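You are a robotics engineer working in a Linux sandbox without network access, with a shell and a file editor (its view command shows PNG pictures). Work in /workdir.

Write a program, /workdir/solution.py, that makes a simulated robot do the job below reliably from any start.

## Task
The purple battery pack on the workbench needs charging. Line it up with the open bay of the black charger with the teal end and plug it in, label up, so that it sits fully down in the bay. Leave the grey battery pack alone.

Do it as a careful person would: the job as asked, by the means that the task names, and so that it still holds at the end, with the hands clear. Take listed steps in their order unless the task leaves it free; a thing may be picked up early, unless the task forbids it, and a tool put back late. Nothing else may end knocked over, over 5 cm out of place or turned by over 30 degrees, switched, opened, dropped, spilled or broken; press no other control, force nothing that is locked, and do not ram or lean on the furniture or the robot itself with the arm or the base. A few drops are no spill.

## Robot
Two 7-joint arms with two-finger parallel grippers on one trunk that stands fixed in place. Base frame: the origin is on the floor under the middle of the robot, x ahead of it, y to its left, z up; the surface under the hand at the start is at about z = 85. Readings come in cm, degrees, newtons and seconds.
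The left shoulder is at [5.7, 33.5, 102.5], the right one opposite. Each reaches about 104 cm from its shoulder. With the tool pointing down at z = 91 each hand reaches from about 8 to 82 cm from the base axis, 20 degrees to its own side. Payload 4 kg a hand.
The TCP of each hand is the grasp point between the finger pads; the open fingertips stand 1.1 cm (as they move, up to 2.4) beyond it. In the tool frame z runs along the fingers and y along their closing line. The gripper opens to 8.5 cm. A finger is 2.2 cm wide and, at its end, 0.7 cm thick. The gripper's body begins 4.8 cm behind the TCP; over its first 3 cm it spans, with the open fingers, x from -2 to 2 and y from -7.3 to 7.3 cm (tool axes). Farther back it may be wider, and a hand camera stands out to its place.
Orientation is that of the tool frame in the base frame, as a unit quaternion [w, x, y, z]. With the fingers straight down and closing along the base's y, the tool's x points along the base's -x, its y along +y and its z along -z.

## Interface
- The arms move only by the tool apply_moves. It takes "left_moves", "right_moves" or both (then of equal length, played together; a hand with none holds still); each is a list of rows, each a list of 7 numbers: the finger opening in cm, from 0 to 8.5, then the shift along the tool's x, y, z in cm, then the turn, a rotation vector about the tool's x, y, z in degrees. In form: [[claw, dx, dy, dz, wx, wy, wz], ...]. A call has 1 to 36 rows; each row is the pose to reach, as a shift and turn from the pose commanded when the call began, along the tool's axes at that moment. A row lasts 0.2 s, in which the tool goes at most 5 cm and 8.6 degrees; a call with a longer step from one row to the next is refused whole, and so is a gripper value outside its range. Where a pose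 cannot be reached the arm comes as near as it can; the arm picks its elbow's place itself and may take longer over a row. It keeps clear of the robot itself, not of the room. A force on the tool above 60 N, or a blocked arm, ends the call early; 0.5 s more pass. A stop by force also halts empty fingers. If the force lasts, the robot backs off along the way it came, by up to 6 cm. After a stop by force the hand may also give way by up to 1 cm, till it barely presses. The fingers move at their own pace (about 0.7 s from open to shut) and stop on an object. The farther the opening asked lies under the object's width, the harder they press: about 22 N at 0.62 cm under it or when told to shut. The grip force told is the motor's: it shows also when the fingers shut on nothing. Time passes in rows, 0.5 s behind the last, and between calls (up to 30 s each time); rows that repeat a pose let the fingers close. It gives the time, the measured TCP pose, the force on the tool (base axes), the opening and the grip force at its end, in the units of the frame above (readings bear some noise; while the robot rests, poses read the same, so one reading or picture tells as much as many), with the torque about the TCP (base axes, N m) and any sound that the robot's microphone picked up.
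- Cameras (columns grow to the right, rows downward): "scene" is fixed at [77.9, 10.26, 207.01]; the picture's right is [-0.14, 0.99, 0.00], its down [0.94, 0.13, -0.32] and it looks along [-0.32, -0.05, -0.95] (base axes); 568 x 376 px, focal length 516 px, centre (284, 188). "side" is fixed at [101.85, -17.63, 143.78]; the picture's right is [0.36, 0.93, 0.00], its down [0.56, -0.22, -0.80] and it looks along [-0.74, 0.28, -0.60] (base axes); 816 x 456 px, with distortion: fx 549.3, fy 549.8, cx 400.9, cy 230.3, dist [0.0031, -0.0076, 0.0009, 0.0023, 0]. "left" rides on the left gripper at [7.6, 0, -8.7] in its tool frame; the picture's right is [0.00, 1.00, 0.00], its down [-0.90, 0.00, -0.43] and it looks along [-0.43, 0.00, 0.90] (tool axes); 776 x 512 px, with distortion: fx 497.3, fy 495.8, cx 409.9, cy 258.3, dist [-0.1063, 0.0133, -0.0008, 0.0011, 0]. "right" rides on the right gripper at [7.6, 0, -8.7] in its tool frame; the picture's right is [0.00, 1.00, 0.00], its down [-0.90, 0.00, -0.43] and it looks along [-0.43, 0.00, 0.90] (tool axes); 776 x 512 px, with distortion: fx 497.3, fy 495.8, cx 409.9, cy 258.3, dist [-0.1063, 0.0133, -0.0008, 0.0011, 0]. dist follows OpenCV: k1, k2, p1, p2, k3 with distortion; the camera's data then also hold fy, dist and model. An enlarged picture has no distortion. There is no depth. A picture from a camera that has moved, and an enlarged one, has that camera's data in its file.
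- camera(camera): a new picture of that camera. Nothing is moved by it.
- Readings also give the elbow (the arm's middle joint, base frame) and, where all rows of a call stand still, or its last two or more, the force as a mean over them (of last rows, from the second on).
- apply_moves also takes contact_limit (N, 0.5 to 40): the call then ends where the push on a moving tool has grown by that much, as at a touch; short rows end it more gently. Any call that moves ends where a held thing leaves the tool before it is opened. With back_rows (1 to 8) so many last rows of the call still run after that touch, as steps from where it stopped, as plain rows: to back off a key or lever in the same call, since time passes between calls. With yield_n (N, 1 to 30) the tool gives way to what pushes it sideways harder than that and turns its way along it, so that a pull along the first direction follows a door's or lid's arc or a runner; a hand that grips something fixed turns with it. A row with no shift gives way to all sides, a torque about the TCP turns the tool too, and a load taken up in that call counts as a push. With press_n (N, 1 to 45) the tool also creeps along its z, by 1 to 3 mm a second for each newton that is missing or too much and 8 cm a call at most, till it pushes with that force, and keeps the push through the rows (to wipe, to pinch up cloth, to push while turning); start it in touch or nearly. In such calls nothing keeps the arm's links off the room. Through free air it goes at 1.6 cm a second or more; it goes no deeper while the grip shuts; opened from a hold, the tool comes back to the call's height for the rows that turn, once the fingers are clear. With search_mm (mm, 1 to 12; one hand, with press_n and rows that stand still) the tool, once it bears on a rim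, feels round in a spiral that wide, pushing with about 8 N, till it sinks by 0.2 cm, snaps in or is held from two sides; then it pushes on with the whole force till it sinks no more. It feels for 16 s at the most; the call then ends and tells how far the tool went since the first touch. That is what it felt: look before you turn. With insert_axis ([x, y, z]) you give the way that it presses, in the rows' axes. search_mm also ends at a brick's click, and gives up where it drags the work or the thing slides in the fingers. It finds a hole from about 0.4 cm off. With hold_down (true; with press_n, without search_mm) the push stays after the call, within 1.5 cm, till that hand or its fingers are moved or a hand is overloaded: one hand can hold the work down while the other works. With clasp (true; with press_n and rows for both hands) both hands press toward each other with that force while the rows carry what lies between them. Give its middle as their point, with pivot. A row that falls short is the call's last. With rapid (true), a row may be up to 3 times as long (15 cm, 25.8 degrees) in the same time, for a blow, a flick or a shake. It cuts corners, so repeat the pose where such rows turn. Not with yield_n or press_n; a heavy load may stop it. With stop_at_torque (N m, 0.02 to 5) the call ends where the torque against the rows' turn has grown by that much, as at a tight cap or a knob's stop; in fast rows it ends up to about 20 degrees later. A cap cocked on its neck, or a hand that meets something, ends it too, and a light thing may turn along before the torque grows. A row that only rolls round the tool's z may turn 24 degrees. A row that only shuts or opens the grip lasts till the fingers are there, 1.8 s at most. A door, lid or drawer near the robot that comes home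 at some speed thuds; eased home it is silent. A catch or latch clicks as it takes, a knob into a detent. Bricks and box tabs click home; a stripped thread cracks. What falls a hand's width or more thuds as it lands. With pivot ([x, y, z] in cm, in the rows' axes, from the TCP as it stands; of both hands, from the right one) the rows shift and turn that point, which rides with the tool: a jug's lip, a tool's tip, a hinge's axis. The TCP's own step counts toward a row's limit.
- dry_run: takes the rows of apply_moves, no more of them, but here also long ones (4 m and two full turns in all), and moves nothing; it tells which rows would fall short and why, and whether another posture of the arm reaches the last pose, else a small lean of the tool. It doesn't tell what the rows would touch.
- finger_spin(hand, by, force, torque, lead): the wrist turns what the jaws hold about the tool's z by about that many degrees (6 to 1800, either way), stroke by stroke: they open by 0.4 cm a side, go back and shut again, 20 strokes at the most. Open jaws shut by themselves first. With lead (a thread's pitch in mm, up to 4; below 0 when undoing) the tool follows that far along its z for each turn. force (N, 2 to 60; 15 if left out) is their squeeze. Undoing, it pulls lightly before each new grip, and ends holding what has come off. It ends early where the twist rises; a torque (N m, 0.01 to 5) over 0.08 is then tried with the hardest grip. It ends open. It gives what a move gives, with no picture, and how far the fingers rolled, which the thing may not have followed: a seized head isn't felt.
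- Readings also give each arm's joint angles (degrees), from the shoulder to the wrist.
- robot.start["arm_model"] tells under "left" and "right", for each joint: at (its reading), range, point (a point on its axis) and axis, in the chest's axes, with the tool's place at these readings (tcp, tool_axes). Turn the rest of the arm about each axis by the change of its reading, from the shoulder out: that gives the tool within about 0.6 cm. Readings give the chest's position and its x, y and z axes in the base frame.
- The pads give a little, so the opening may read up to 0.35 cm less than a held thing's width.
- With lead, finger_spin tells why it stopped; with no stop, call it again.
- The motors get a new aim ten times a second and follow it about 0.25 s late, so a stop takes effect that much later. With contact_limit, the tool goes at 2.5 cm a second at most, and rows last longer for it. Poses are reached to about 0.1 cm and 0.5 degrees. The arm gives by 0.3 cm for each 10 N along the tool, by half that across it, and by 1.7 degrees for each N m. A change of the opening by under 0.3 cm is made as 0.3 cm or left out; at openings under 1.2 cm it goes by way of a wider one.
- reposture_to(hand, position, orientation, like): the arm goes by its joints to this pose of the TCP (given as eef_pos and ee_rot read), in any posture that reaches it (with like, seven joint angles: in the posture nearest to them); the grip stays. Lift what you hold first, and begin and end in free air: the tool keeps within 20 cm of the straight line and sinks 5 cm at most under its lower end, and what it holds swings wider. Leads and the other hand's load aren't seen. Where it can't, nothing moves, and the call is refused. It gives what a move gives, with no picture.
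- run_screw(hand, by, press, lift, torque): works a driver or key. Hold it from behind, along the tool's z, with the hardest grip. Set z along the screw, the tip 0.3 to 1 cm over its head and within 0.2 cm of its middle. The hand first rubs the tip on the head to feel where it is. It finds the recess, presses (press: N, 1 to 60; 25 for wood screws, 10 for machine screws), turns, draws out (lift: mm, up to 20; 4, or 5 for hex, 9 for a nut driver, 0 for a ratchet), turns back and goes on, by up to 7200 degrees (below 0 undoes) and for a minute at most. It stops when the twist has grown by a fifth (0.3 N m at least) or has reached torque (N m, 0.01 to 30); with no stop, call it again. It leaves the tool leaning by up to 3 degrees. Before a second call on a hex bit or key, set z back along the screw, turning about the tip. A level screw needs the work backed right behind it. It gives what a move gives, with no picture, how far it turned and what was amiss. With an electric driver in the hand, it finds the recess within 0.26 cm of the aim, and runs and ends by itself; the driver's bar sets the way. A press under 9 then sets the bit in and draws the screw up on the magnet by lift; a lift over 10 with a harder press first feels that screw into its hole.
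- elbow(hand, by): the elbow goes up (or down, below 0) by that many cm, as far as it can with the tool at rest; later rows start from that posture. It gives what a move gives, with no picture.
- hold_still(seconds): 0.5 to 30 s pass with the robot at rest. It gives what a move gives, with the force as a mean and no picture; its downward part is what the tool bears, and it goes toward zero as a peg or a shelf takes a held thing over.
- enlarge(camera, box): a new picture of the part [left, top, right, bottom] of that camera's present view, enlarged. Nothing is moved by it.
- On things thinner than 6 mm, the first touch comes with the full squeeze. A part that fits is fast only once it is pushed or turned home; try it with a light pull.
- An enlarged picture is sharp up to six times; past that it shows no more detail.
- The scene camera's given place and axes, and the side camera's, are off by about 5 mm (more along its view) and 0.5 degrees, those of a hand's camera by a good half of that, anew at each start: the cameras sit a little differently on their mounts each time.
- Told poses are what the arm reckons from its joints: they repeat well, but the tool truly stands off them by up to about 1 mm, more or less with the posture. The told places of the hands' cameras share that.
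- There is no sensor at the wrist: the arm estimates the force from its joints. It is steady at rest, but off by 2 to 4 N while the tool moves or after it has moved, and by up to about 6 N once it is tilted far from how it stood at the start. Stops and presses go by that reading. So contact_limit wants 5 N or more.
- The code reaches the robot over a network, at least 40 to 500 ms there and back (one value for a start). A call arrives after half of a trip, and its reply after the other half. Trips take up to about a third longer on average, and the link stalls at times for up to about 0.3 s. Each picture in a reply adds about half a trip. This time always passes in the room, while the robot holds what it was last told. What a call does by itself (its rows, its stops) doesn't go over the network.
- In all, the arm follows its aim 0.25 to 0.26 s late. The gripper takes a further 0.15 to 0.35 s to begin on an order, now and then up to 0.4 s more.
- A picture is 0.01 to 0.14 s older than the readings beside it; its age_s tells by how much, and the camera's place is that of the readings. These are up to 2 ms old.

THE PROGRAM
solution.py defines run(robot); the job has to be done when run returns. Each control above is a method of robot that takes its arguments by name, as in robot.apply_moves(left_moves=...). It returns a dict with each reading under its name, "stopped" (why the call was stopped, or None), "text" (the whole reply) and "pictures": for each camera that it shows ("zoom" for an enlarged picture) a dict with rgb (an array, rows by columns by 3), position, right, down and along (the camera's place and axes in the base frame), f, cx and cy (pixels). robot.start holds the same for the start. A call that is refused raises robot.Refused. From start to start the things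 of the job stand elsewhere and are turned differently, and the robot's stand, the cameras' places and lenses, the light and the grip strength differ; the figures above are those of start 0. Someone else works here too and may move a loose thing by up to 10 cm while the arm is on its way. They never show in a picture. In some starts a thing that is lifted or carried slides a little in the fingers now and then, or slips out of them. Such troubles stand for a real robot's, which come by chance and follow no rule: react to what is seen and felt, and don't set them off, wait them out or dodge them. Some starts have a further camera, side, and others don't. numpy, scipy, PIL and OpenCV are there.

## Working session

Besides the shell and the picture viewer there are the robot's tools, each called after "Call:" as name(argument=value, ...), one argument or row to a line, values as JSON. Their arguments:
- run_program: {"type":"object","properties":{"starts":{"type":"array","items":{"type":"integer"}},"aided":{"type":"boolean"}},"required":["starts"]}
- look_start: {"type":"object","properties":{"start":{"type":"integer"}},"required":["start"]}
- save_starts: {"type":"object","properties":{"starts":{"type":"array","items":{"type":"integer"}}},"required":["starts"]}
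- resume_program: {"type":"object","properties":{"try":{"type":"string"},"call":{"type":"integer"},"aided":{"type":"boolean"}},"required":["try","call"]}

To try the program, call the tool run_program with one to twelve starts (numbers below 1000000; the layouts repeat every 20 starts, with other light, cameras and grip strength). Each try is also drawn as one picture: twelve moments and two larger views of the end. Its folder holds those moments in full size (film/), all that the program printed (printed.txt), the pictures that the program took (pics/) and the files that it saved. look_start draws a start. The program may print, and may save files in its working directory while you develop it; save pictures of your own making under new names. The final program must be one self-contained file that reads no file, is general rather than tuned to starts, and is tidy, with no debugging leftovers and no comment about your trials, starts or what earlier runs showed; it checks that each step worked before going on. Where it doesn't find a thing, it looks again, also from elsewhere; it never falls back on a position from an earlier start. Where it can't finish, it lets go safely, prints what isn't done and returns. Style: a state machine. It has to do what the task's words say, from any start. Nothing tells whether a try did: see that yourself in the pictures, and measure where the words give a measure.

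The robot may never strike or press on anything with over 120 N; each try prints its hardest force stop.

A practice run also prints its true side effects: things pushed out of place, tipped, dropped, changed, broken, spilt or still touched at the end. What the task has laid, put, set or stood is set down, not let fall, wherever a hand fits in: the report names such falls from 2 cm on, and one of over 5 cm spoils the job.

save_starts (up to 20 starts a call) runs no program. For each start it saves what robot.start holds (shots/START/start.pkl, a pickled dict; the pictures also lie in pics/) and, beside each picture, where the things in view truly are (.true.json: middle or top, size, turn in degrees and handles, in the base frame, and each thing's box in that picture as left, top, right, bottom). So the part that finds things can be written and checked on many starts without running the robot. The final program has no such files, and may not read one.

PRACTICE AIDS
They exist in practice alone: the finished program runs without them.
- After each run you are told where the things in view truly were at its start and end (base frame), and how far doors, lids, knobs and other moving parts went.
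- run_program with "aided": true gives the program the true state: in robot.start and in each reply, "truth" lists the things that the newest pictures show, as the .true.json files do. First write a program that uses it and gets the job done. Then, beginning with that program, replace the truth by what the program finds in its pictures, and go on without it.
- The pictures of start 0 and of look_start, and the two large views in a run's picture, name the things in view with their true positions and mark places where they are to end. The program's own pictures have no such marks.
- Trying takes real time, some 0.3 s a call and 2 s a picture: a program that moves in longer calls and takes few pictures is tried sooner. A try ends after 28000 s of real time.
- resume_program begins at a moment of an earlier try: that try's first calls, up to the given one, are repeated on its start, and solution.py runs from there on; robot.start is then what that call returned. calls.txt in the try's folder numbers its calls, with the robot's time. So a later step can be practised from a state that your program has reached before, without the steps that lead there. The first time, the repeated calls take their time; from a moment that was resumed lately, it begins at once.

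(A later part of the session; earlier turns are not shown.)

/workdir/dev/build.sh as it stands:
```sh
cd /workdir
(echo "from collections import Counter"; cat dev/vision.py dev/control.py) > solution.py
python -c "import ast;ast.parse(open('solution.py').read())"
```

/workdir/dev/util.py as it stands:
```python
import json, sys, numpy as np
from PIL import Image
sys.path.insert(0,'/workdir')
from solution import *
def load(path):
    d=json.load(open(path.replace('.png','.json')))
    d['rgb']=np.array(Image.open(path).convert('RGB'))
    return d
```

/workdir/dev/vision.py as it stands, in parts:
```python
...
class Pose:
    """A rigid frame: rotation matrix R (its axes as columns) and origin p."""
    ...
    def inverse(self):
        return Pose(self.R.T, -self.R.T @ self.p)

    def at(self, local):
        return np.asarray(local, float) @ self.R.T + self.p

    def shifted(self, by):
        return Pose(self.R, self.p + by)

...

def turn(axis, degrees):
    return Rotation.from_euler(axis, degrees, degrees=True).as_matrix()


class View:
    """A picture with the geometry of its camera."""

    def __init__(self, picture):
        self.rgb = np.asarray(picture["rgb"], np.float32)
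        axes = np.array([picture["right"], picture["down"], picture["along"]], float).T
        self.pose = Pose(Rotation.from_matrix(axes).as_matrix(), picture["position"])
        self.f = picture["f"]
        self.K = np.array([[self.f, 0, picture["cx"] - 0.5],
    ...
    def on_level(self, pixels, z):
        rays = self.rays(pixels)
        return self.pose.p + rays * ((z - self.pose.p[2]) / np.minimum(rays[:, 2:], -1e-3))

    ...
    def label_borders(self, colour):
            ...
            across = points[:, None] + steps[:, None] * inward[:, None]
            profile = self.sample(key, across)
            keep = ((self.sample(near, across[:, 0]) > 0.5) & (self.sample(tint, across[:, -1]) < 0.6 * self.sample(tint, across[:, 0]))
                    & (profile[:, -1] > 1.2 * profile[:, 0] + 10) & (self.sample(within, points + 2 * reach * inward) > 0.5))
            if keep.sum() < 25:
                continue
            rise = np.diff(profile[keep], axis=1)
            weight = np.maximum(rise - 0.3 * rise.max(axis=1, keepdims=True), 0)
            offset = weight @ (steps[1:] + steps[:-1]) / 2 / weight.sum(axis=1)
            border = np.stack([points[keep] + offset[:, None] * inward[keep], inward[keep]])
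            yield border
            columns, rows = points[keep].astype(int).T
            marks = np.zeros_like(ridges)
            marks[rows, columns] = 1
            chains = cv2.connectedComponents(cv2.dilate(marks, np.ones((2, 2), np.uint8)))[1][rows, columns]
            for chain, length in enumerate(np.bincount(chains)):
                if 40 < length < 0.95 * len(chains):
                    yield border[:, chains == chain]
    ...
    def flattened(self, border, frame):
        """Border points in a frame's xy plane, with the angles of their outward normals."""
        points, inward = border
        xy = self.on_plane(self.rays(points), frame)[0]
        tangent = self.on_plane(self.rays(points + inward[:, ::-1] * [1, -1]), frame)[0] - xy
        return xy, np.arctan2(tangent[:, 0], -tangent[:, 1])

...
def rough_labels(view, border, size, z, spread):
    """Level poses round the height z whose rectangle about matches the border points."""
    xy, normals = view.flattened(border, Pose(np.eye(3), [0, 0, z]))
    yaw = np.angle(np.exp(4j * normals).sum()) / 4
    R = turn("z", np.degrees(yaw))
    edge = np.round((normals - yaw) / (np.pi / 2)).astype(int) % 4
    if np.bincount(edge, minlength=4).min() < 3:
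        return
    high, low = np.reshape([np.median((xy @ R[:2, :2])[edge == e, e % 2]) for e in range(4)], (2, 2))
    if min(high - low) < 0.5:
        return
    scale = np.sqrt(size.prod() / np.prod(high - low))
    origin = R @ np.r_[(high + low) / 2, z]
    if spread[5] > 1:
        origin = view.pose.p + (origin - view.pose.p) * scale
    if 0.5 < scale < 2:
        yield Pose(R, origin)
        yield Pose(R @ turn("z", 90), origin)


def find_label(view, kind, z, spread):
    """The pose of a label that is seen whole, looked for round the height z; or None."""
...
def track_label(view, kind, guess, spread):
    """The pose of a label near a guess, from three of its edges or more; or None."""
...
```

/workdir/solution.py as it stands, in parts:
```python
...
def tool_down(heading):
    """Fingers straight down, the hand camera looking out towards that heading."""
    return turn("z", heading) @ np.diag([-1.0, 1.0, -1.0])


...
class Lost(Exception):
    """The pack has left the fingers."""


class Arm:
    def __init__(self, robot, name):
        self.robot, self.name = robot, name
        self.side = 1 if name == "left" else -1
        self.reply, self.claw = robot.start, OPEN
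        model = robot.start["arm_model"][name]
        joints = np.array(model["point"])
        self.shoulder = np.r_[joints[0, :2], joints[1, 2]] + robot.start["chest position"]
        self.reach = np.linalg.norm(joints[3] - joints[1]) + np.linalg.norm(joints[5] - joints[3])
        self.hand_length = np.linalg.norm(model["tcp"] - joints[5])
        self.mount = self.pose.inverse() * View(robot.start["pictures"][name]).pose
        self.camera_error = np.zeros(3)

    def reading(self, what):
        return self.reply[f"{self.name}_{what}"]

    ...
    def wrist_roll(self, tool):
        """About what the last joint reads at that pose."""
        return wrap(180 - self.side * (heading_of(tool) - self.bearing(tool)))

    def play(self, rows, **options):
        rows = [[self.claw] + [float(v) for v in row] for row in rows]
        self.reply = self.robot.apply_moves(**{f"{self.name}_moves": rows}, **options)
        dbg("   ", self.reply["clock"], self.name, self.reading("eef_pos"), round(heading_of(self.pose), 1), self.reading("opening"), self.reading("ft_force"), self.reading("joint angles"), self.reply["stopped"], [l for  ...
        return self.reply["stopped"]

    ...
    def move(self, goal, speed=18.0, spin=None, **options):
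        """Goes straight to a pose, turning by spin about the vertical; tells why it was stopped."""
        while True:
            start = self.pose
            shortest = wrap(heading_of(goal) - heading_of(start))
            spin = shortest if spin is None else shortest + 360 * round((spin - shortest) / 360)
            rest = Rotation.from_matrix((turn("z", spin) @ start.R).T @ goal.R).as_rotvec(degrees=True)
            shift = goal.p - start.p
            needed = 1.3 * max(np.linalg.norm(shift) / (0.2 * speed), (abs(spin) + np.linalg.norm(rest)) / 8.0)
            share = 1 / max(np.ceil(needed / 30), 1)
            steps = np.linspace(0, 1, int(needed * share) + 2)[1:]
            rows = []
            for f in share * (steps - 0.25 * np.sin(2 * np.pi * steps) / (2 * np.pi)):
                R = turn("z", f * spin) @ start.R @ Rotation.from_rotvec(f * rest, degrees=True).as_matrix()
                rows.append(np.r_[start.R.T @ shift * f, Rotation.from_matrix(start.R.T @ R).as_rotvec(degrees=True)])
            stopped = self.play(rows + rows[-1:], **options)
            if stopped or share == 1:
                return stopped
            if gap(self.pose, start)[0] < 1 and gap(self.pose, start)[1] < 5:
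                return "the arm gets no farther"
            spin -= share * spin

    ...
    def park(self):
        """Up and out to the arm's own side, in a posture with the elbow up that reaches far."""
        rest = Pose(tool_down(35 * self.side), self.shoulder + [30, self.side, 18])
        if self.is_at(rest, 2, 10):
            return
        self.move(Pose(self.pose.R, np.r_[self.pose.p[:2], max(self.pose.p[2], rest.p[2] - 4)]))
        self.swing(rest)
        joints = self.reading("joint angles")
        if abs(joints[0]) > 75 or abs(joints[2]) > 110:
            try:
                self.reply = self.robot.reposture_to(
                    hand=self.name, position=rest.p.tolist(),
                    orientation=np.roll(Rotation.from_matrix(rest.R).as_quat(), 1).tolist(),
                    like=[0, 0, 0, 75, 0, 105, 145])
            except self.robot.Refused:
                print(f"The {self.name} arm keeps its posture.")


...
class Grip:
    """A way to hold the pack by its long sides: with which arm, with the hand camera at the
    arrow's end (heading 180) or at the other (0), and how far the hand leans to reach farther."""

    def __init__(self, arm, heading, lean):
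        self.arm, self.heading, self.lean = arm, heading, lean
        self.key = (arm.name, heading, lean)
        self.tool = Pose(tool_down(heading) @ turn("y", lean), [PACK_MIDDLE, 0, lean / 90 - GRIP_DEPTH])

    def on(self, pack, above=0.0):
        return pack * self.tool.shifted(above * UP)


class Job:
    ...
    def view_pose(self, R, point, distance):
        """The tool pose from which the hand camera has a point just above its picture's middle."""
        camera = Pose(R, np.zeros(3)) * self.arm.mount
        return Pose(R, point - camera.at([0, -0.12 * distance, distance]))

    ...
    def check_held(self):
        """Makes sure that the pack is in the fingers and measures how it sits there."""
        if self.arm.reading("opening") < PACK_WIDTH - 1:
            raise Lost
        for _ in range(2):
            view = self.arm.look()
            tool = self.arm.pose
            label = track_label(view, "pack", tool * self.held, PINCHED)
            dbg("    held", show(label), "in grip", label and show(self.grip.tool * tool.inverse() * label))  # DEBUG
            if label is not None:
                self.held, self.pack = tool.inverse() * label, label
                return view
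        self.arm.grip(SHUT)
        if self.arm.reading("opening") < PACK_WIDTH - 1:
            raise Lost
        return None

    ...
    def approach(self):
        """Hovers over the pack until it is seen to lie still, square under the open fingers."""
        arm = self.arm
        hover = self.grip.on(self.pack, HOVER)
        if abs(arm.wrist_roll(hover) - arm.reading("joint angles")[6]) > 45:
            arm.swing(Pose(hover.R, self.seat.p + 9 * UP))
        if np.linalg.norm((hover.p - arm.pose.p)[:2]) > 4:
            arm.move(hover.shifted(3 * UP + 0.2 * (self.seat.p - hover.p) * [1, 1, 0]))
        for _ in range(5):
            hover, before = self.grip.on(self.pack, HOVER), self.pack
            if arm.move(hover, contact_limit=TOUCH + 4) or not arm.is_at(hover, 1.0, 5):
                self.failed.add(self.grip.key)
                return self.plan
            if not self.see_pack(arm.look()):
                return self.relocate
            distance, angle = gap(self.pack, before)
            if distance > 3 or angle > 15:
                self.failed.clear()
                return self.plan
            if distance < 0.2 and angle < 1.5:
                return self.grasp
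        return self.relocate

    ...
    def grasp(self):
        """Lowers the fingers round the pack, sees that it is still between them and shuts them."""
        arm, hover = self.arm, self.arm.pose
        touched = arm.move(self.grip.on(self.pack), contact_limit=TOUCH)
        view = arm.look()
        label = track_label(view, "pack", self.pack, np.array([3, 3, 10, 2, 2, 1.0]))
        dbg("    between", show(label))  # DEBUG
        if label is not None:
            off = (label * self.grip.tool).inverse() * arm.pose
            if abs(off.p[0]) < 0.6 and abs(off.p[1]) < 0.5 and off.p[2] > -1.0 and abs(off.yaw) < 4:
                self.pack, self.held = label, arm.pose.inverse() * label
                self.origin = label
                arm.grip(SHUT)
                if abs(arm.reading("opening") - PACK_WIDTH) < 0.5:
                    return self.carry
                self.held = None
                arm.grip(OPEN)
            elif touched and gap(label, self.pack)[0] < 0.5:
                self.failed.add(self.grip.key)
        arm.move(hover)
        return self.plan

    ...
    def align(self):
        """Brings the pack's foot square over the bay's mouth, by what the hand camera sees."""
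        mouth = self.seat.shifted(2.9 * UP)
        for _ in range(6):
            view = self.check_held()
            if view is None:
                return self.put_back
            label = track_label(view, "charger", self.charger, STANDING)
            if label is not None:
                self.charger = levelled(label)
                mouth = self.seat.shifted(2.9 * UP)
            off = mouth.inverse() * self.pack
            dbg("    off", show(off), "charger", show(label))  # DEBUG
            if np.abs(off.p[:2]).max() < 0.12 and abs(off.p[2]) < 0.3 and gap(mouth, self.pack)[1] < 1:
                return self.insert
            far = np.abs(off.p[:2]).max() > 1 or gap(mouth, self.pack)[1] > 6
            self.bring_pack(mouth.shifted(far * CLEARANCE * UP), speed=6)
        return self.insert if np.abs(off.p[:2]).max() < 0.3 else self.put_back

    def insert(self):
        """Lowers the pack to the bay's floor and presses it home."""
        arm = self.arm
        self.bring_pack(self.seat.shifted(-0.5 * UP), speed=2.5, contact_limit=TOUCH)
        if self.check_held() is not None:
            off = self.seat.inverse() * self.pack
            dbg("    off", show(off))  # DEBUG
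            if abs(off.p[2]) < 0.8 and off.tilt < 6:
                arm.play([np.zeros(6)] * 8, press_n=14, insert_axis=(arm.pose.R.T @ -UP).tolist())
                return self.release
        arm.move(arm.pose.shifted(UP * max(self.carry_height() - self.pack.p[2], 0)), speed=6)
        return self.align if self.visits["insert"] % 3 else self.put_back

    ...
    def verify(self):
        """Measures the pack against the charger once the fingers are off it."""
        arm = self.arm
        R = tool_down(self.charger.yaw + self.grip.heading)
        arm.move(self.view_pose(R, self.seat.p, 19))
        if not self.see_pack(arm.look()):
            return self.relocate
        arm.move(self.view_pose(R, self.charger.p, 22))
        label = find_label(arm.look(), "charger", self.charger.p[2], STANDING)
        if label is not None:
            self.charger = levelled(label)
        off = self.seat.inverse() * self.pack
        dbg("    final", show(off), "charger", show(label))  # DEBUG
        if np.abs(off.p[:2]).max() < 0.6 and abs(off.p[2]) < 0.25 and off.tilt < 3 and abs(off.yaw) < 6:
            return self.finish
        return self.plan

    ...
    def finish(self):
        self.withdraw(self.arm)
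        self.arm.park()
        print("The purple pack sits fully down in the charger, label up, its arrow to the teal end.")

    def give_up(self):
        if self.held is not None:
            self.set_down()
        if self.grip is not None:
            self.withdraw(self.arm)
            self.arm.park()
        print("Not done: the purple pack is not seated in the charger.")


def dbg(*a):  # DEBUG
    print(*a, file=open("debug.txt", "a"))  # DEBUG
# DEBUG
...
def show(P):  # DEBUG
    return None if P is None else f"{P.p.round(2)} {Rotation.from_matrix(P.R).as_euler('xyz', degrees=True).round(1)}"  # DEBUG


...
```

```bash
cd /workdir && cp dev/control.py dev/control_v1.py && cat > dev/control.py <<'E'


# ---------------------------------------------------------------- arms

UP = np.array([0.0, 0.0, 1.0])
OPEN, SHUT = 8.5, 0.0
TOUCH = 8                       # N; a push this much higher counts as contact
FINGER = np.array([2.2, 0.8])   # width and thickness of a fingertip


def wrap(degrees):
    return (degrees + 180) % 360 - 180


def tool_down(heading):
    """Fingers straight down, the hand camera looking out towards that heading."""
    return turn("z", heading) @ np.diag([-1.0, 1.0, -1.0])


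def heading_of(tool):
    return np.degrees(np.arctan2(-tool.R[0, 1], tool.R[1, 1]))


class Arm:
    def __init__(self, robot, name):
        self.robot, self.name = robot, name
        self.side = 1 if name == "left" else -1
        self.reply, self.claw = robot.start, OPEN
        model = robot.start["arm_model"][name]
        joints = np.array(model["point"])
        self.shoulder = np.r_[joints[0, :2], joints[1, 2]] + robot.start["chest position"]
        self.upper_arm = np.linalg.norm(joints[3] - joints[1])
        self.forearm = np.linalg.norm(joints[5] - joints[3])
        self.hand_length = np.linalg.norm(model["tcp"] - joints[5])
        self.mount = self.pose.inverse() * View(robot.start["pictures"][name]).pose
        self.camera_error = np.zeros(3)

    def reading(self, what):
        return self.reply[f"{self.name}_{what}"]

    @property
    def pose(self):
        return Pose(Rotation.from_quat(np.roll(self.reading("ee_rot"), -1)).as_matrix(), self.reading("eef_pos"))

    def is_at(self, goal, cm, degrees):
        distance, angle = gap(self.pose, goal)
        return distance < cm and angle < degrees

    def look(self):
        view = View(self.robot.camera(camera=self.name)["pictures"][self.name])
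        view.pose = view.pose * offset(*self.camera_error)
        return view

    def view_pose(self, R, point, distance):
        """The tool pose from which the hand camera has a point just above its picture's middle."""
        camera = Pose(R, np.zeros(3)) * self.mount
        return Pose(R, point - camera.at([0, -0.12 * distance, distance]))

    def to_wrist(self, tool):
        return tool.at([0, 0, -self.hand_length]) - self.shoulder

    def spare_reach(self, tool):
        return self.upper_arm + self.forearm - np.linalg.norm(self.to_wrist(tool))

    def to_top_elbow(self, tool):
        """From the shoulder to the highest place that the elbow can take at that pose."""
        wrist = self.to_wrist(tool)
        span = np.linalg.norm(wrist)
        along = min((self.upper_arm ** 2 - self.forearm ** 2 + span ** 2) / (2 * span), self.upper_arm)
        across = UP - wrist * wrist[2] / span ** 2
        return along * wrist / span + np.sqrt(self.upper_arm ** 2 - along ** 2) * across / np.linalg.norm(across)

    def bearing(self, tool):
        x, y, _ = self.to_wrist(tool)
        return np.degrees(np.arctan2(y, x))

    def wrist_roll(self, tool):
        """About what the last joint reads at that pose."""
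        return wrap(180 - self.side * (heading_of(tool) - self.bearing(tool)))

    def spin_to(self, goal):
        """The turn about the vertical that leads to a pose, the way round that the wrist allows."""
        shortest = wrap(heading_of(goal) - heading_of(self.pose))
        if abs(shortest) < 20:
            return shortest
        roll = self.wrist_roll(goal) - self.reading("joint angles")[6]
        allowed = self.bearing(goal) - self.bearing(self.pose) - self.side * roll
        return shortest + 360 * round((allowed - shortest) / 360)

    def play(self, rows, **options):
        rows = [[self.claw] + [float(v) for v in row] for row in rows]
        self.reply = self.robot.apply_moves(**{f"{self.name}_moves": rows}, **options)
        self.log()  # DEBUG
        return self.reply["stopped"]

    def log(self, what=""):  # DEBUG
        dbg("   ", self.reply["clock"], self.name, what, self.reading("eef_pos"), round(heading_of(self.pose), 1), self.reading("opening"), self.reading("ft_force"), self.reading("joint angles"), "E", self.reading("elbow"), self.reply["stopped"], [l for l in self.reply["text"].split("\n") if not l.startswith(("left_", "right_", "chest", "clock", "right joints", "left joints", "stopped"))])  # DEBUG
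# DEBUG
    def grip(self, claw):
        self.claw = claw
        self.play([np.zeros(6)] * 4)

    def raise_elbow(self):
        """Turning the hand lets the elbow sink, and the upper arm with it; this undoes that."""
        sunk = (self.shoulder + self.to_top_elbow(self.pose))[2] - self.reading("elbow")[2]
        if sunk > 1.5:
            self.reply = self.robot.elbow(hand=self.name, by=float(sunk))
            self.log(f"elbow {sunk:.1f}")  # DEBUG

    def step(self, goal, speed=18.0, **options):
        """Goes straight towards a pose, turning by 100 degrees at the most.
        Gives whether that was the whole way, and why it was stopped."""
        self.raise_elbow()
        start, spin = self.pose, self.spin_to(goal)
        shift = goal.p - start.p
        tip = Rotation.from_matrix((turn("z", spin) @ start.R).T @ goal.R).as_rotvec(degrees=True)
        angle = abs(spin) + np.linalg.norm(tip)
        count = 1.3 * max(np.linalg.norm(shift) / (0.2 * speed), angle / 8.0)
        share = 1 / max(np.ceil(count / 30), np.ceil(angle / 100), 1)
        times = np.linspace(0, 1, int(count * share) + 2)[1:]
        rows = []
        for f in share * (times - 0.25 * np.sin(2 * np.pi * times) / (2 * np.pi)):
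            R = turn("z", f * spin) @ start.R @ Rotation.from_rotvec(f * tip, degrees=True).as_matrix()
            rows.append(np.r_[start.R.T @ shift * f, Rotation.from_matrix(start.R.T @ R).as_rotvec(degrees=True)])
        return share == 1, self.play(rows + rows[-1:], **options)

    def move(self, goal, **options):
        """Goes all the way to a pose; tells why it was stopped, if it was."""
        for _ in range(6):
            whole, stopped = self.step(goal, **options)
            if whole or stopped:
                return stopped
        return "the arm gets no farther"

    def park(self):
        """Up and out to the arm's own side, in a posture that reaches far."""
        rest = Pose(tool_down(35 * self.side), self.shoulder + [30, self.side, 18])
        if self.is_at(rest, 2, 10):
            return
        if self.pose.p[2] < rest.p[2] - 9:
            self.move(Pose(self.pose.R, np.r_[self.pose.p[:2], rest.p[2] - 7]))
        self.move(rest)
        joints = self.reading("joint angles")
        if abs(joints[0]) > 75 or abs(joints[2]) > 110:
            try:
                self.reply = self.robot.reposture_to(
                    hand=self.name, position=rest.p.tolist(),
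                    orientation=np.roll(Rotation.from_matrix(rest.R).as_quat(), 1).tolist(),
                    like=[0, 0, 0, 75, 0, 105, 145])
                self.log("reposture")  # DEBUG
            except self.robot.Refused:
                print(f"The {self.name} arm keeps its posture.")


# ---------------------------------------------------------------- the job

# The pose of the pack or the charger is that of its label: z up, x towards the pack's arrow
# or away from the charger's bay.
BENCH = 85.0
PACK_SIZE = np.array([9.3, 6.6, 5.4])
PACK_MIDDLE = offset(-0.42, 0, 0)
CHARGER_HEIGHT = 5.5
CHARGER_PLAN = np.mgrid[-12.75:2.3:0.25, -5.5:5.6:0.25, 0:1].reshape(3, -1).T
SEAT = offset(-6.78, 0, 3.0)
RAIL_TOP = np.array([-26.2, 0, 14.0])   # far top edge of the socket rail, which the upper arms reach over
ARM_RADIUS = 6.3

GRIP_DEPTH = 1.2    # as deep as lets the fingertips clear the charger once the pack is down
HOVER = 5.0
CLEARANCE = 2.2     # of the carried pack over the charger
PUSH_OPENING = 3.0

# How far a label may stray from its guess: degrees about, then cm along, its own axes.
LEVEL = np.array([0.5, 0.5, 90, 10, 10, 1.0])
STANDING = np.array([0.5, 0.5, 90, 10, 10, 5.0])
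FREE = np.array([25, 25, 90, 10, 10, 5.0])
STILL = np.array([3, 3, 10, 2, 2, 1.0])
PINCHED = np.array([2, 20, 2, 3, 1, 3.0])


def levelled(label):
    return Pose(turn("z", label.yaw), label.p)


def at_height(pose, z):
    return Pose(pose.R, np.r_[pose.p[:2], z])


class Lost(Exception):
    """The pack has left the fingers."""


class Grip:
    """A way to hold the pack by its long sides: with which arm, with the hand camera at the
    arrow's end (heading 180) or at the other (0), and how far the hand leans to reach farther."""

    def __init__(self, arm, heading, lean):
        self.arm, self.heading, self.lean = arm, heading, lean
        self.tool = PACK_MIDDLE * Pose(tool_down(heading) @ turn("y", lean), [0, 0, lean / 90 - GRIP_DEPTH])

    def on(self, pack, above=0.0):
        return pack * self.tool.shifted(above * UP)


class Job:
    """A state machine: each state does one step, checks it and returns the next state."""

    def __init__(self, robot):
        self.robot = robot
        self.arms = [Arm(robot, "right"), Arm(robot, "left")]
        self.grips = [Grip(arm, heading, lean) for arm in self.arms for heading in (180, 0) for lean in (0, 10, 20, 30)]
        self.grip = None            # the grip in use
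        self.pack = None
        self.charger = None
        self.sighted_by = None      # the arm whose camera has measured the charger
        self.held = None            # the pack in the tool's frame, while it is held
        self.free_place = None      # where the pack last lay free on the bench
        self.sander = np.zeros((0, 3))
        self.snags = np.zeros((0, 3))   # where fingers met something beside the pack
        self.failed = set()         # grips that did not get over the pack
        self.visits = Counter()

    def run(self):
        state = self.survey
        while state is not None:
            self.visits[state.__name__] += 1
            if self.visits[state.__name__] > 15:
                state = self.give_up
            dbg("State:", state.__name__)  # DEBUG
            try:
                state = state()
            except Lost:
                state = self.recover
            except self.robot.Refused as refusal:
                print("A call was refused:", refusal)
                state = self.give_up if state != self.give_up else self.report_failure

    # Places

    @property
    def arm(self):
        return self.grip.arm

    @property
    def seat(self):
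        return self.charger * SEAT

    @property
    def carry_height(self):
        return self.charger.p[2] + CLEARANCE + PACK_SIZE[2]

    def near_charger(self, pack):
        """The nearest place at carrying height where the hand has room to turn."""
        x, y, _ = self.charger.inverse().at(pack.p)
        return at_height(Pose(levelled(pack).R, self.charger.at([np.clip(x, -7, 5), np.clip(y, -3, 3), 0])), self.carry_height)

    def is_seated(self):
        off = self.seat.inverse() * self.pack
        dbg("    seat", show(off))  # DEBUG
        return np.abs(off.p[:2]).max() < 0.6 and abs(off.p[2]) < 0.25 and off.tilt < 3 and abs(off.yaw) < 6

    def space_round(self, frame, size, snags=True):
        """The gap between a level rectangle and the charger, or the places where fingers were stopped."""
        points = np.r_[self.charger.at(CHARGER_PLAN), self.snags if snags else self.snags[:0]]
        beyond = np.abs(frame.inverse().at(points)[:, :2]) - np.divide(size, 2)
        return (np.linalg.norm(np.maximum(beyond, 0), axis=1) + np.minimum(beyond.max(axis=1), 0)).min()

    def finger_room(self, pack):
        if pack.p[2] > self.charger.p[2] + 2:
            return np.inf
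        return self.space_round(levelled(pack) * PACK_MIDDLE, [FINGER[0], OPEN + 2 * FINGER[1]])

    def strain(self, arm, tool):
        """How ill a pose suits an arm: out of reach, the wrist at its end, the upper arm low
        over the socket rail, or the hand camera close to the rail or the sander."""
        edge, elbow = self.charger.at(RAIL_TOP) - arm.shoulder, arm.to_top_elbow(tool)
        headroom = (edge[0] * elbow[2] - edge[2] * elbow[0]) / np.hypot(elbow[0], elbow[2]) - ARM_RADIUS
        camera = (tool * arm.mount).p
        to_sander = np.linalg.norm((self.sander - camera)[:, :2], axis=1).min(initial=np.inf)
        excess = [0.8 - arm.spare_reach(tool), abs(arm.wrist_roll(tool)) - 158, 3 - headroom,
                  -15.5 - self.charger.inverse().at(camera)[0], 9 - to_sander]
        return np.maximum(excess, 0) @ [10, 1, 4, 3, 2]

    def cost(self, grip):
        arm, start, end = grip.arm, grip.on(self.pack), grip.on(self.seat)
        lift = max(self.carry_height - self.pack.p[2], HOVER) * UP
        strain = max(self.strain(arm, tool) for tool in (start, start.shifted(lift), end))
        swing = abs(arm.wrist_roll(start) - arm.wrist_roll(end))
        return (strain + 0.15 * grip.lean + swing / 90 + (grip.heading == 0) - 2 * (arm is self.sighted_by)
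                - (grip is self.grip) + 30 * (grip in self.failed))

    # Senses and motions

    def overviews(self):
        """Pictures of the bench, with how to read them: from the fixed cameras, then from the hands."""
        for name in ("scene", "side"):
            if name in self.robot.start["pictures"]:
                view = View(self.robot.camera(camera=name)["pictures"][name])
                if name == "scene":
                    teal = cv2.morphologyEx(view.masks["teal"], cv2.MORPH_OPEN, np.ones((7, 7)))
                    pixels = 4 * np.argwhere(teal[::4, ::4])[:, ::-1]
                    self.sander = view.on_level(pixels, BENCH + CHARGER_HEIGHT) if len(pixels) else self.sander[:0]
                yield view, LEVEL
        for arm in self.arms:
            for x, y in ((40, 20), (44, 4), (54, 10)):
                arm.move(Pose(tool_down(0), [x, y * arm.side, BENCH + 30]))
                yield arm.look(), FREE
            arm.park()

    def see_pack(self):
        label = find_label(self.arm.look(), "pack", self.pack.p[2], FREE)
        dbg("    pack", show(label))  # DEBUG
        if label is not None:
            self.pack = levelled(label) if label.tilt < 3 else label
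        return label is not None

    def see_held(self):
        """Makes sure that the pack is in the fingers and measures how it sits there.
        Gives the picture, or None if the label cannot be made out."""
        arm = self.arm
        for _ in range(2):
            if arm.reading("opening") < PACK_SIZE[1] - 1:
                raise Lost
            view = arm.look()
            label = track_label(view, "pack", arm.pose * self.held, PINCHED)
            dbg("    held", show(label), "in grip", label and show(self.grip.tool * arm.pose.inverse() * label))  # DEBUG
            if label is not None:
                self.held, self.pack = arm.pose.inverse() * label, label
                return view
            arm.grip(SHUT)
        return None

    def bring_pack(self, label, **options):
        return self.arm.move(label * self.held.inverse(), **options)

    def let_go(self):
        self.arm.grip(OPEN)
        self.held = None
        self.arm.move(self.arm.pose.shifted(HOVER * UP), speed=10)

    def set_down(self):
        """Stands the held pack where it was taken from."""
        pack = self.arm.pose * self.held
        self.bring_pack(at_height(pack, self.carry_height + 1))
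        if not self.arm.is_at(at_height(self.free_place, self.carry_height + 1) * self.held.inverse(), 3, 20):
            self.bring_pack(self.near_charger(self.free_place).shifted(UP))
        self.bring_pack(at_height(self.free_place, self.carry_height + 1))
        self.bring_pack(self.free_place.shifted(-UP), contact_limit=TOUCH)
        self.let_go()

    def clear_away(self, arm):
        """Takes a hand off the bench by way of the free space over the charger."""
        if self.charger is not None and arm.pose.p[2] < self.charger.p[2] + 18:
            arm.move(Pose(tool_down(heading_of(arm.pose)), self.seat.p + 19.5 * UP))
        arm.park()

    # States

    def survey(self):
        """Clears the view and finds pack, charger and sander roughly."""
        for arm in self.arms:
            self.clear_away(arm)
        pack = charger = None
        for view, spread in self.overviews():
            pack = pack or find_label(view, "pack", BENCH + PACK_SIZE[2], spread)
            charger = charger or find_label(view, "charger", BENCH + CHARGER_HEIGHT, LEVEL)
            dbg("    pack", show(pack), "charger", show(charger))  # DEBUG
            if pack and charger:
                self.pack, self.charger, self.sighted_by = levelled(pack), levelled(charger), None
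                local = self.charger.inverse().at(self.sander)
                self.sander = self.sander[(np.linalg.norm(local[:, :2], axis=1) > 9) & (local[:, 0] > -15)]
                return self.plan
        return self.survey if self.visits["survey"] < 2 else self.give_up

    def plan(self):
        """Chooses the grip that suits both the pack's place and the bay."""
        self.grip = min(self.grips, key=self.cost)
        dbg("    grip", self.arm.name, self.grip.heading, self.grip.lean, round(self.cost(self.grip), 1))  # DEBUG
        for arm in self.arms:
            if arm is not self.arm:
                self.clear_away(arm)
        return self.approach if self.sighted_by is self.arm else self.sight_charger

    def sight_charger(self):
        """Measures the charger from two opposite sides, which also tells how far the hand camera
        stands off its given place."""
        arm, cameras, labels = self.arm, [], []
        for heading in (180 - self.grip.heading, self.grip.heading):
            R = tool_down(self.charger.yaw + heading)
            if not labels:
                arm.move(Pose(tool_down(heading_of(arm.pose)), self.seat.p + 19.5 * UP))
            for distance in (21, 28):
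                arm.move(arm.view_pose(R, self.charger.p, distance))
                view = arm.look()
                label = find_label(view, "charger", self.charger.p[2], STANDING)
                dbg("    charger", show(label))  # DEBUG
                if label is not None:
                    break
            else:
                return self.survey
            cameras.append(view.pose.R)
            labels.append(label)
        first, second = (label.p for label in labels)
        error = np.linalg.solve(np.r_[(cameras[1] - cameras[0])[:2], cameras[1][2:]],
                                np.r_[(first - second)[:2], BENCH + CHARGER_HEIGHT - second[2]])
        dbg("    error", error.round(2))  # DEBUG
        if np.linalg.norm(error) > 2:
            return self.survey
        arm.camera_error += error
        charger = levelled(labels[1]).shifted(cameras[1] @ error)
        if gap(charger, self.charger)[0] < 3:
            self.pack = self.pack.shifted(charger.p - self.charger.p)
        self.charger, self.sighted_by = charger, arm
        return self.plan

    def approach(self):
        """Hovers over the pack until it is seen to lie still, square under the open fingers."""
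        arm, hover = self.arm, self.grip.on(self.pack, HOVER)
        if abs(arm.spin_to(hover)) > 30:
            for heading in (heading_of(arm.pose), heading_of(hover)):
                over_charger = Pose(tool_down(heading), self.charger.at([-2, 0, 12]))
                if not arm.is_at(over_charger, 5, 10):
                    arm.move(over_charger)
        if np.linalg.norm((hover.p - arm.pose.p)[:2]) > 4:
            arm.move(hover.shifted(3 * UP + 0.25 * (self.seat.p - hover.p) * [1, 1, 0]))
        for _ in range(5):
            hover, before = self.grip.on(self.pack, HOVER), self.pack
            if arm.move(hover, contact_limit=TOUCH + 4) or not arm.is_at(hover, 1.0, 5):
                self.failed.add(self.grip)
                return self.plan
            if not self.see_pack():
                return self.relocate
            distance, angle = gap(self.pack, before)
            if distance > 2 or angle > 10:
                self.failed.clear()
                return self.plan
            if distance < 0.2 and angle < 1.5:
                dbg("    room", round(self.finger_room(self.pack), 2))  # DEBUG
                return self.grasp if self.finger_room(self.pack) > 0.2 else self.make_room
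        return self.relocate

    def relocate(self):
        """Looks for the pack again from where the hand is, and failing that from afar."""
        self.robot.hold_still(seconds=1.0)
        if not self.see_pack():
            return self.survey
        return self.verify if self.is_seated() else self.plan

    def make_room(self):
        """Pushes the pack by one of its ends to where both fingers fit down beside it."""
        arm, pack, pushes = self.arm, levelled(self.pack), []
        lead = 0.8
        least = min(self.space_round(pack * PACK_MIDDLE, PACK_SIZE[:2], snags=False), 0) - 0.1
        for end in (1, -1):
            behind = pack * offset(end * ((PACK_SIZE[0] + FINGER[0]) / 2 + lead), 0, 0)
            if self.space_round(behind * PACK_MIDDLE, [FINGER[0], PUSH_OPENING + 2 * FINGER[1]]) < 0.2:
                continue
            for slant in (-20, 0, 20):
                for length in np.arange(1.5, 7.1, 0.5):
                    way = -end * length * turn("z", pack.yaw + slant)[:, 0]
                    if self.space_round(pack.shifted(way) * PACK_MIDDLE, PACK_SIZE[:2], snags=False) < least:
                        break
                    if self.finger_room(pack.shifted(way)) > 0.7:
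                        start = self.grip.on(behind)
                        stray = gap(pack.shifted(way), self.free_place or self.charger)[0]
                        pushes.append((length + 0.5 * stray + self.strain(arm, start), start,
                                       start.shifted(way - end * lead * pack.R[:, 0])))
                        break
        if not pushes:
            self.snags = self.snags[:0]
            return self.grasp
        _, start, end = min(pushes, key=lambda push: push[0])
        dbg("    push", show(start), show(end))  # DEBUG
        arm.grip(PUSH_OPENING)
        if not (arm.move(start.shifted(HOVER * UP), contact_limit=TOUCH + 4) or arm.move(start, contact_limit=TOUCH)):
            arm.move(end, contact_limit=2 * TOUCH)
            self.pack = pack.shifted(arm.pose.p - start.p)
            arm.move(arm.pose.shifted(0.1 * (start.p - end.p)))
        else:
            self.snags = np.r_[self.snags, [start.p]]
        arm.move(at_height(arm.pose, start.p[2] + HOVER), speed=10)
        arm.grip(OPEN)
        return self.plan

    def grasp(self):
        """Lowers the fingers round the pack, sees that it is still between them and shuts them."""
        arm, hover = self.arm, self.arm.pose
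        touched = arm.move(self.grip.on(self.pack), contact_limit=TOUCH)
        label = track_label(arm.look(), "pack", self.pack, STILL)
        dbg("    between", show(label))  # DEBUG
        if label is None:
            self.failed.add(self.grip)
        else:
            off = self.grip.on(label).inverse() * arm.pose
            if abs(off.p[0]) < 0.6 and abs(off.p[1]) < 0.5 and off.p[2] > -0.9 and abs(off.yaw) < 4:
                arm.grip(SHUT)
                if abs(arm.reading("opening") - PACK_SIZE[1]) < 0.5:
                    self.held = arm.pose.inverse() * label
                    if self.free_place is None or label.p[2] < self.charger.p[2] + 0.5:
                        self.free_place = levelled(label)
                    return self.lift
                arm.grip(OPEN)
            elif touched and gap(label, self.pack)[0] < 0.5:
                self.snags = np.r_[self.snags, arm.pose.at([[0, side * (OPEN + FINGER[1]) / 2, 0] for side in (1, -1)])]
        arm.move(hover, speed=10)
        return self.plan

    def lift(self):
        """Lifts the pack straight up to just over the charger's top."""
        if self.see_held() is None:
            return self.put_back
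        self.bring_pack(at_height(self.pack, max(self.carry_height, self.pack.p[2] + 1)), speed=10)
        return self.put_back if self.see_held() is None else self.carry

    def carry(self):
        """Brings the pack over the bay with its arrow to the teal end, a stretch at a time."""
        for goal in (self.near_charger(self.pack), at_height(self.seat, self.carry_height)):
            for _ in range(6):
                whole, stopped = self.arm.step(goal * self.held.inverse())
                if self.see_held() is None or stopped:
                    return self.put_back
                if whole:
                    break
        return self.align

    def align(self):
        """Brings the pack's foot square over the bay's mouth, by what the hand camera sees."""
        for _ in range(6):
            view = self.see_held()
            if view is None:
                return self.put_back
            label = track_label(view, "charger", self.charger, STANDING)
            if label is not None:
                self.charger = levelled(label)
            mouth = self.seat.shifted(2.9 * UP)
            off, angle = (mouth.inverse() * self.pack).p, gap(mouth, self.pack)[1]
            aside = np.abs(off[:2]).max()
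            dbg("    off", off.round(2), round(angle, 1), "charger", show(label))  # DEBUG
            if aside < 0.12 and abs(off[2]) < 0.3 and angle < 1:
                return self.insert
            self.bring_pack(at_height(mouth, self.carry_height) if aside > 1 or angle > 6 else mouth, speed=6)
        return self.insert if aside < 0.3 else self.put_back

    def insert(self):
        """Lowers the pack to the bay's floor and presses it home."""
        arm = self.arm
        touched = self.bring_pack(self.seat.shifted(-0.9 * UP), speed=2.5, contact_limit=TOUCH)
        if self.see_held() is None:
            return self.put_back
        off = self.seat.inverse() * self.pack
        dbg("    off", show(off))  # DEBUG
        if -0.4 < off.p[2] < 0.8 and off.tilt < 6:
            arm.play([np.zeros(6)] * 8, press_n=14, insert_axis=(arm.pose.R.T @ -UP).tolist())
            return self.release
        self.bring_pack(at_height(self.pack, self.carry_height), speed=6)
        return self.align if touched and self.visits["insert"] % 2 else self.put_back

    def release(self):
        self.let_go()
        return self.verify

    def verify(self):
        """Measures the pack against the charger once the fingers are off it."""
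        arm, R = self.arm, tool_down(self.charger.yaw + self.grip.heading)
        arm.move(arm.view_pose(R, self.seat.p, 19))
        if not self.see_pack():
            return self.survey
        arm.move(arm.view_pose(R, self.charger.p, 22))
        label = track_label(arm.look(), "charger", self.charger, STANDING)
        dbg("    charger", show(label))  # DEBUG
        if label is None:
            return self.survey
        self.charger = levelled(label)
        return self.finish if self.is_seated() else self.plan

    def recover(self):
        """The pack has slipped out: frees the hand and looks where it lies."""
        print("The pack slipped out of the fingers.")
        self.held = None
        self.arm.move(self.arm.pose.shifted(2 * UP))
        self.arm.grip(OPEN)
        return self.relocate

    def put_back(self):
        """Stands the pack on the bench again, to begin afresh."""
        self.set_down()
        return self.survey

    def finish(self):
        self.clear_away(self.arm)
        print("The purple pack sits fully down in the charger, label up, its arrow to the teal end.")

    def give_up(self):
        if self.held is not None:
            self.set_down()
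        for arm in self.arms:
            self.clear_away(arm)
        return self.report_failure

    def report_failure(self):
        print("Not done: the purple pack is not seated in the charger.")


def dbg(*a):  # DEBUG
    print(*a, file=open("debug.txt", "a"))  # DEBUG
# DEBUG
# DEBUG
def show(P):  # DEBUG
    np.set_printoptions(suppress=True)  # DEBUG
    return None if P is None else f"{P.p.round(2)} {Rotation.from_matrix(P.R).as_euler('xyz', degrees=True).round(1)}"  # DEBUG
# DEBUG
# DEBUG
def run(robot):
    Job(robot).run()
E
python - <<'E'
s=open('/workdir/dev/vision.py').read()
s=s.replace('''def turn(axis, degrees):
    return Rotation.from_euler(axis, degrees, degrees=True).as_matrix()
''','''def turn(axis, degrees):
    return Rotation.from_euler(axis, degrees, degrees=True).as_matrix()


def offset(x, y, z):
    return Pose(np.eye(3), [x, y, z])


def gap(a, b):
    """Distance and angle between two poses."""
    return np.linalg.norm(a.p - b.p), np.degrees(Rotation.from_matrix(a.R.T @ b.R).magnitude())
''')
s=s.replace("offset = weight @","shift = weight @").replace("points[keep] + offset[:, None]","points[keep] + shift[:, None]")
s=s.replace("view.flattened(border, Pose(np.eye(3), [0, 0, z]))","view.flattened(border, offset(0, 0, z))")
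open('/workdir/dev/vision.py','w').write(s)
E
sh dev/build.sh; python -m pyflakes solution.py 2>/dev/null; cat > /tmp/t.py <<'E'
import sys,pickle; sys.path.insert(0,'/workdir/dev')
from util import *
import solution
solution.dbg=lambda *a:None
class R:
    Refused=KeyError
    def camera(self,camera): return self.start
for s in range(20):
    r=R(); r.start=pickle.load(open(f'shots/{s}/start.pkl','rb'))
    j=Job(r); j.clear_away=lambda a:None
    j.survey()
    gs=sorted(j.grips,key=j.cost)[:3]
    print(s,show(j.pack),[(g.arm.name,g.heading,g.lean,round(float(j.cost(g)),1)) for g in gs],round(j.finger_room(j.pack),1))
E
python /tmp/t.py
```

```text
0 [63.45  0.36 90.78] [  0.    0.  -86.2] [('right', 180, 0, 0.8), ('left', 180, 0, 1.0), ('right', 0, 0, 1.8)] 1.0
1 [66.42 -1.33 90.45] [  0.    0.  -91.6] [('left', 180, 10, 2.7), ('right', 0, 10, 3.4), ('right', 180, 0, 3.5)] 4.3
2 [66.72 -1.15 90.86] [0.  0.  7.8] [('right', 180, 0, 1.5), ('left', 180, 10, 1.6), ('right', 180, 10, 1.7)] 6.4
3 [62.55  1.05 90.61] [  0.   0. -53.] [('left', 180, 0, 0.7), ('right', 180, 0, 1.5), ('right', 180, 10, 2.0)] 5.7
4 [67.47 -5.63 90.52] [  0.    0.  -55.6] [('right', 180, 0, 0.5), ('right', 0, 0, 1.5), ('right', 180, 10, 2.0)] 5.5
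5 [66.69 -0.38 91.19] [   0.     0.  -119.8] [('right', 0, 10, 3.8), ('right', 0, 20, 5.3), ('right', 0, 30, 6.8)] 4.1
6 [61.08  8.7  91.61] [   0.     0.  -179.7] [('left', 180, 0, 7.2), ('left', 0, 0, 8.6), ('left', 180, 10, 8.9)] 3.0
7 [62.83 -0.4  90.41] [   0.     0.  -152.7] [('left', 180, 0, 1.8), ('right', 0, 0, 2.6), ('left', 0, 0, 3.2)] 6.8
8 [63.24 -3.27 91.24] [0.  0.  3.4] [('right', 180, 0, 0.2), ('right', 0, 0, 1.2), ('left', 180, 10, 1.6)] 8.7
9 [64.18 -3.27 90.7 ] [  0.    0.  178.4] [('right', 180, 0, 2.1), ('right', 0, 0, 2.9), ('left', 0, 10, 4.4)] 6.3
10 [61.39 -4.96 90.6 ] [  0.   0. -52.] [('right', 180, 0, 0.5), ('left', 180, 0, 0.7), ('right', 0, 0, 1.5)] 3.7
11 [65.97 -1.9  90.36] [  0.    0.  103.8] [('right', 180, 0, 1.3), ('right', 180, 10, 2.8), ('left', 0, 10, 3.5)] 3.5
12 [65.59 -4.82 90.79] [   0.     0.  -137.6] [('right', 0, 0, 2.4), ('right', 0, 10, 3.9), ('right', 0, 20, 5.5)] 4.2
13 [63.62 -0.96 90.52] [ 0.   0.  85.8] [('left', 0, 0, 1.8), ('left', 180, 0, 2.1), ('right', 180, 0, 2.1)] 1.4
14 [70.72 -8.05 90.69] [ 0.   0.  60.2] [('right', 180, 10, 2.4), ('right', 180, 20, 4.0), ('right', 180, 30, 5.6)] 8.6
15 [65.67 -8.08 90.86] [  0.    0.  -81.1] [('right', 180, 0, 0.8), ('right', 0, 0, 1.8), ('right', 180, 10, 2.3)] 2.7
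16 [50.7   8.6  91.71] [0.  0.  4.2] [('right', 0, 0, 1.0), ('left', 0, 0, 1.1), ('right', 0, 10, 3.8)] 0.7
17 [66.43  0.81 90.98] [ 0.   0.  42.6] [('left', 180, 10, 1.9), ('right', 180, 10, 2.1), ('left', 180, 20, 3.4)] 4.1
18 [61.95 -0.84 90.67] [   0.     0.  -166.8] [('left', 180, 0, 2.0), ('right', 0, 0, 2.7), ('left', 0, 0, 3.0)] 7.6
19 [67.6  -0.86 90.95] [ 0.   0.  37.9] [('right', 180, 10, 2.1), ('left', 180, 10, 3.1), ('left', 180, 20, 3.3)] 5.9
```

Call:
run_program(
  starts=[131],
)

```text
start 131: the program ran to its end; ended at 124 s after 75 calls; force stops 0; side effects: none; picture: runs/008_start131/film.png
truly, at the start (base frame, cm): purple battery pack middle [66.3, -1.5, 87.7], turned -166.0 degrees; charger bay top [48.1, -3.0, 88.0], turned 90.0 degrees; battery charger plug middle [35.2, 6.0, 97.0], turned 90.0 degrees; disc sander plug middle [35.2, 32.0, 97.0], turned 90.0 degrees; disc sander middle [63.5, 26.7, 97.6], turned 90.0 degrees; oil jug middle [51.0, -23.0, 90.5], turned -180.0 degrees; sanding disc middle [65.9, 26.0, 99.5], turned to -0.0 degrees (shut 0.0, open 360.0); disc sander cord middle [40.0, 29.8, 87.2]; battery charger cord middle [38.2, 3.3, 87.4]; new deal batten middle [40.0, -32.0, 86.7], turned 90.0 degrees; battery charger middle [50.0, -3.0, 87.7], turned 90.0 degrees; beeswax block middle [58.0, -15.0, 86.1], turned 90.0 degrees; hand brush middle [65.5, -29.9, 88.9], turned 90.0 degrees; oil pot middle [54.0, -38.0, 87.5], turned 90.0 degrees; scouring sponge middle [73.0, -15.0, 86.6]
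truly, at the end (base frame, cm): purple battery pack middle [48.2, -3.0, 90.8], turned 90.0 degrees; charger bay top [48.1, -3.0, 88.0], turned 90.0 degrees; disc sander plug middle [35.2, 32.0, 97.0], turned 90.0 degrees; disc sander cord middle [40.0, 29.8, 87.2]; new deal batten middle [40.0, -32.0, 86.7], turned 90.0 degrees; oil jug middle [51.0, -23.0, 90.5], turned -180.0 degrees; disc sander middle [63.5, 26.7, 97.6], turned 90.0 degrees; battery charger plug middle [35.2, 6.0, 97.0], turned 90.0 degrees; sanding disc middle [65.9, 26.0, 99.5], turned to -0.0 degrees (shut 0.0, open 360.0); oil pot middle [54.0, -38.0, 87.5], turned 90.0 degrees; hand brush middle [65.5, -29.9, 88.9], turned 90.0 degrees; beeswax block middle [58.0, -15.0, 86.1], turned 90.0 degrees
truly, parts that move: sanding disc turns from 0 (shut) to 360 (open) degrees: -0 at the start, -0 to -0 on the way, -0 at the end; moisture meter key slides from 0 (shut) to 2 (open) mm: -0 at the start, -0 to -0 on the way, -0 at the end
The pack slipped out of the fingers.
The pack slipped out of the fingers.
The pack slipped out of the fingers.
The purple pack sits fully down in the charger, label up, its arrow to the teal end.
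```

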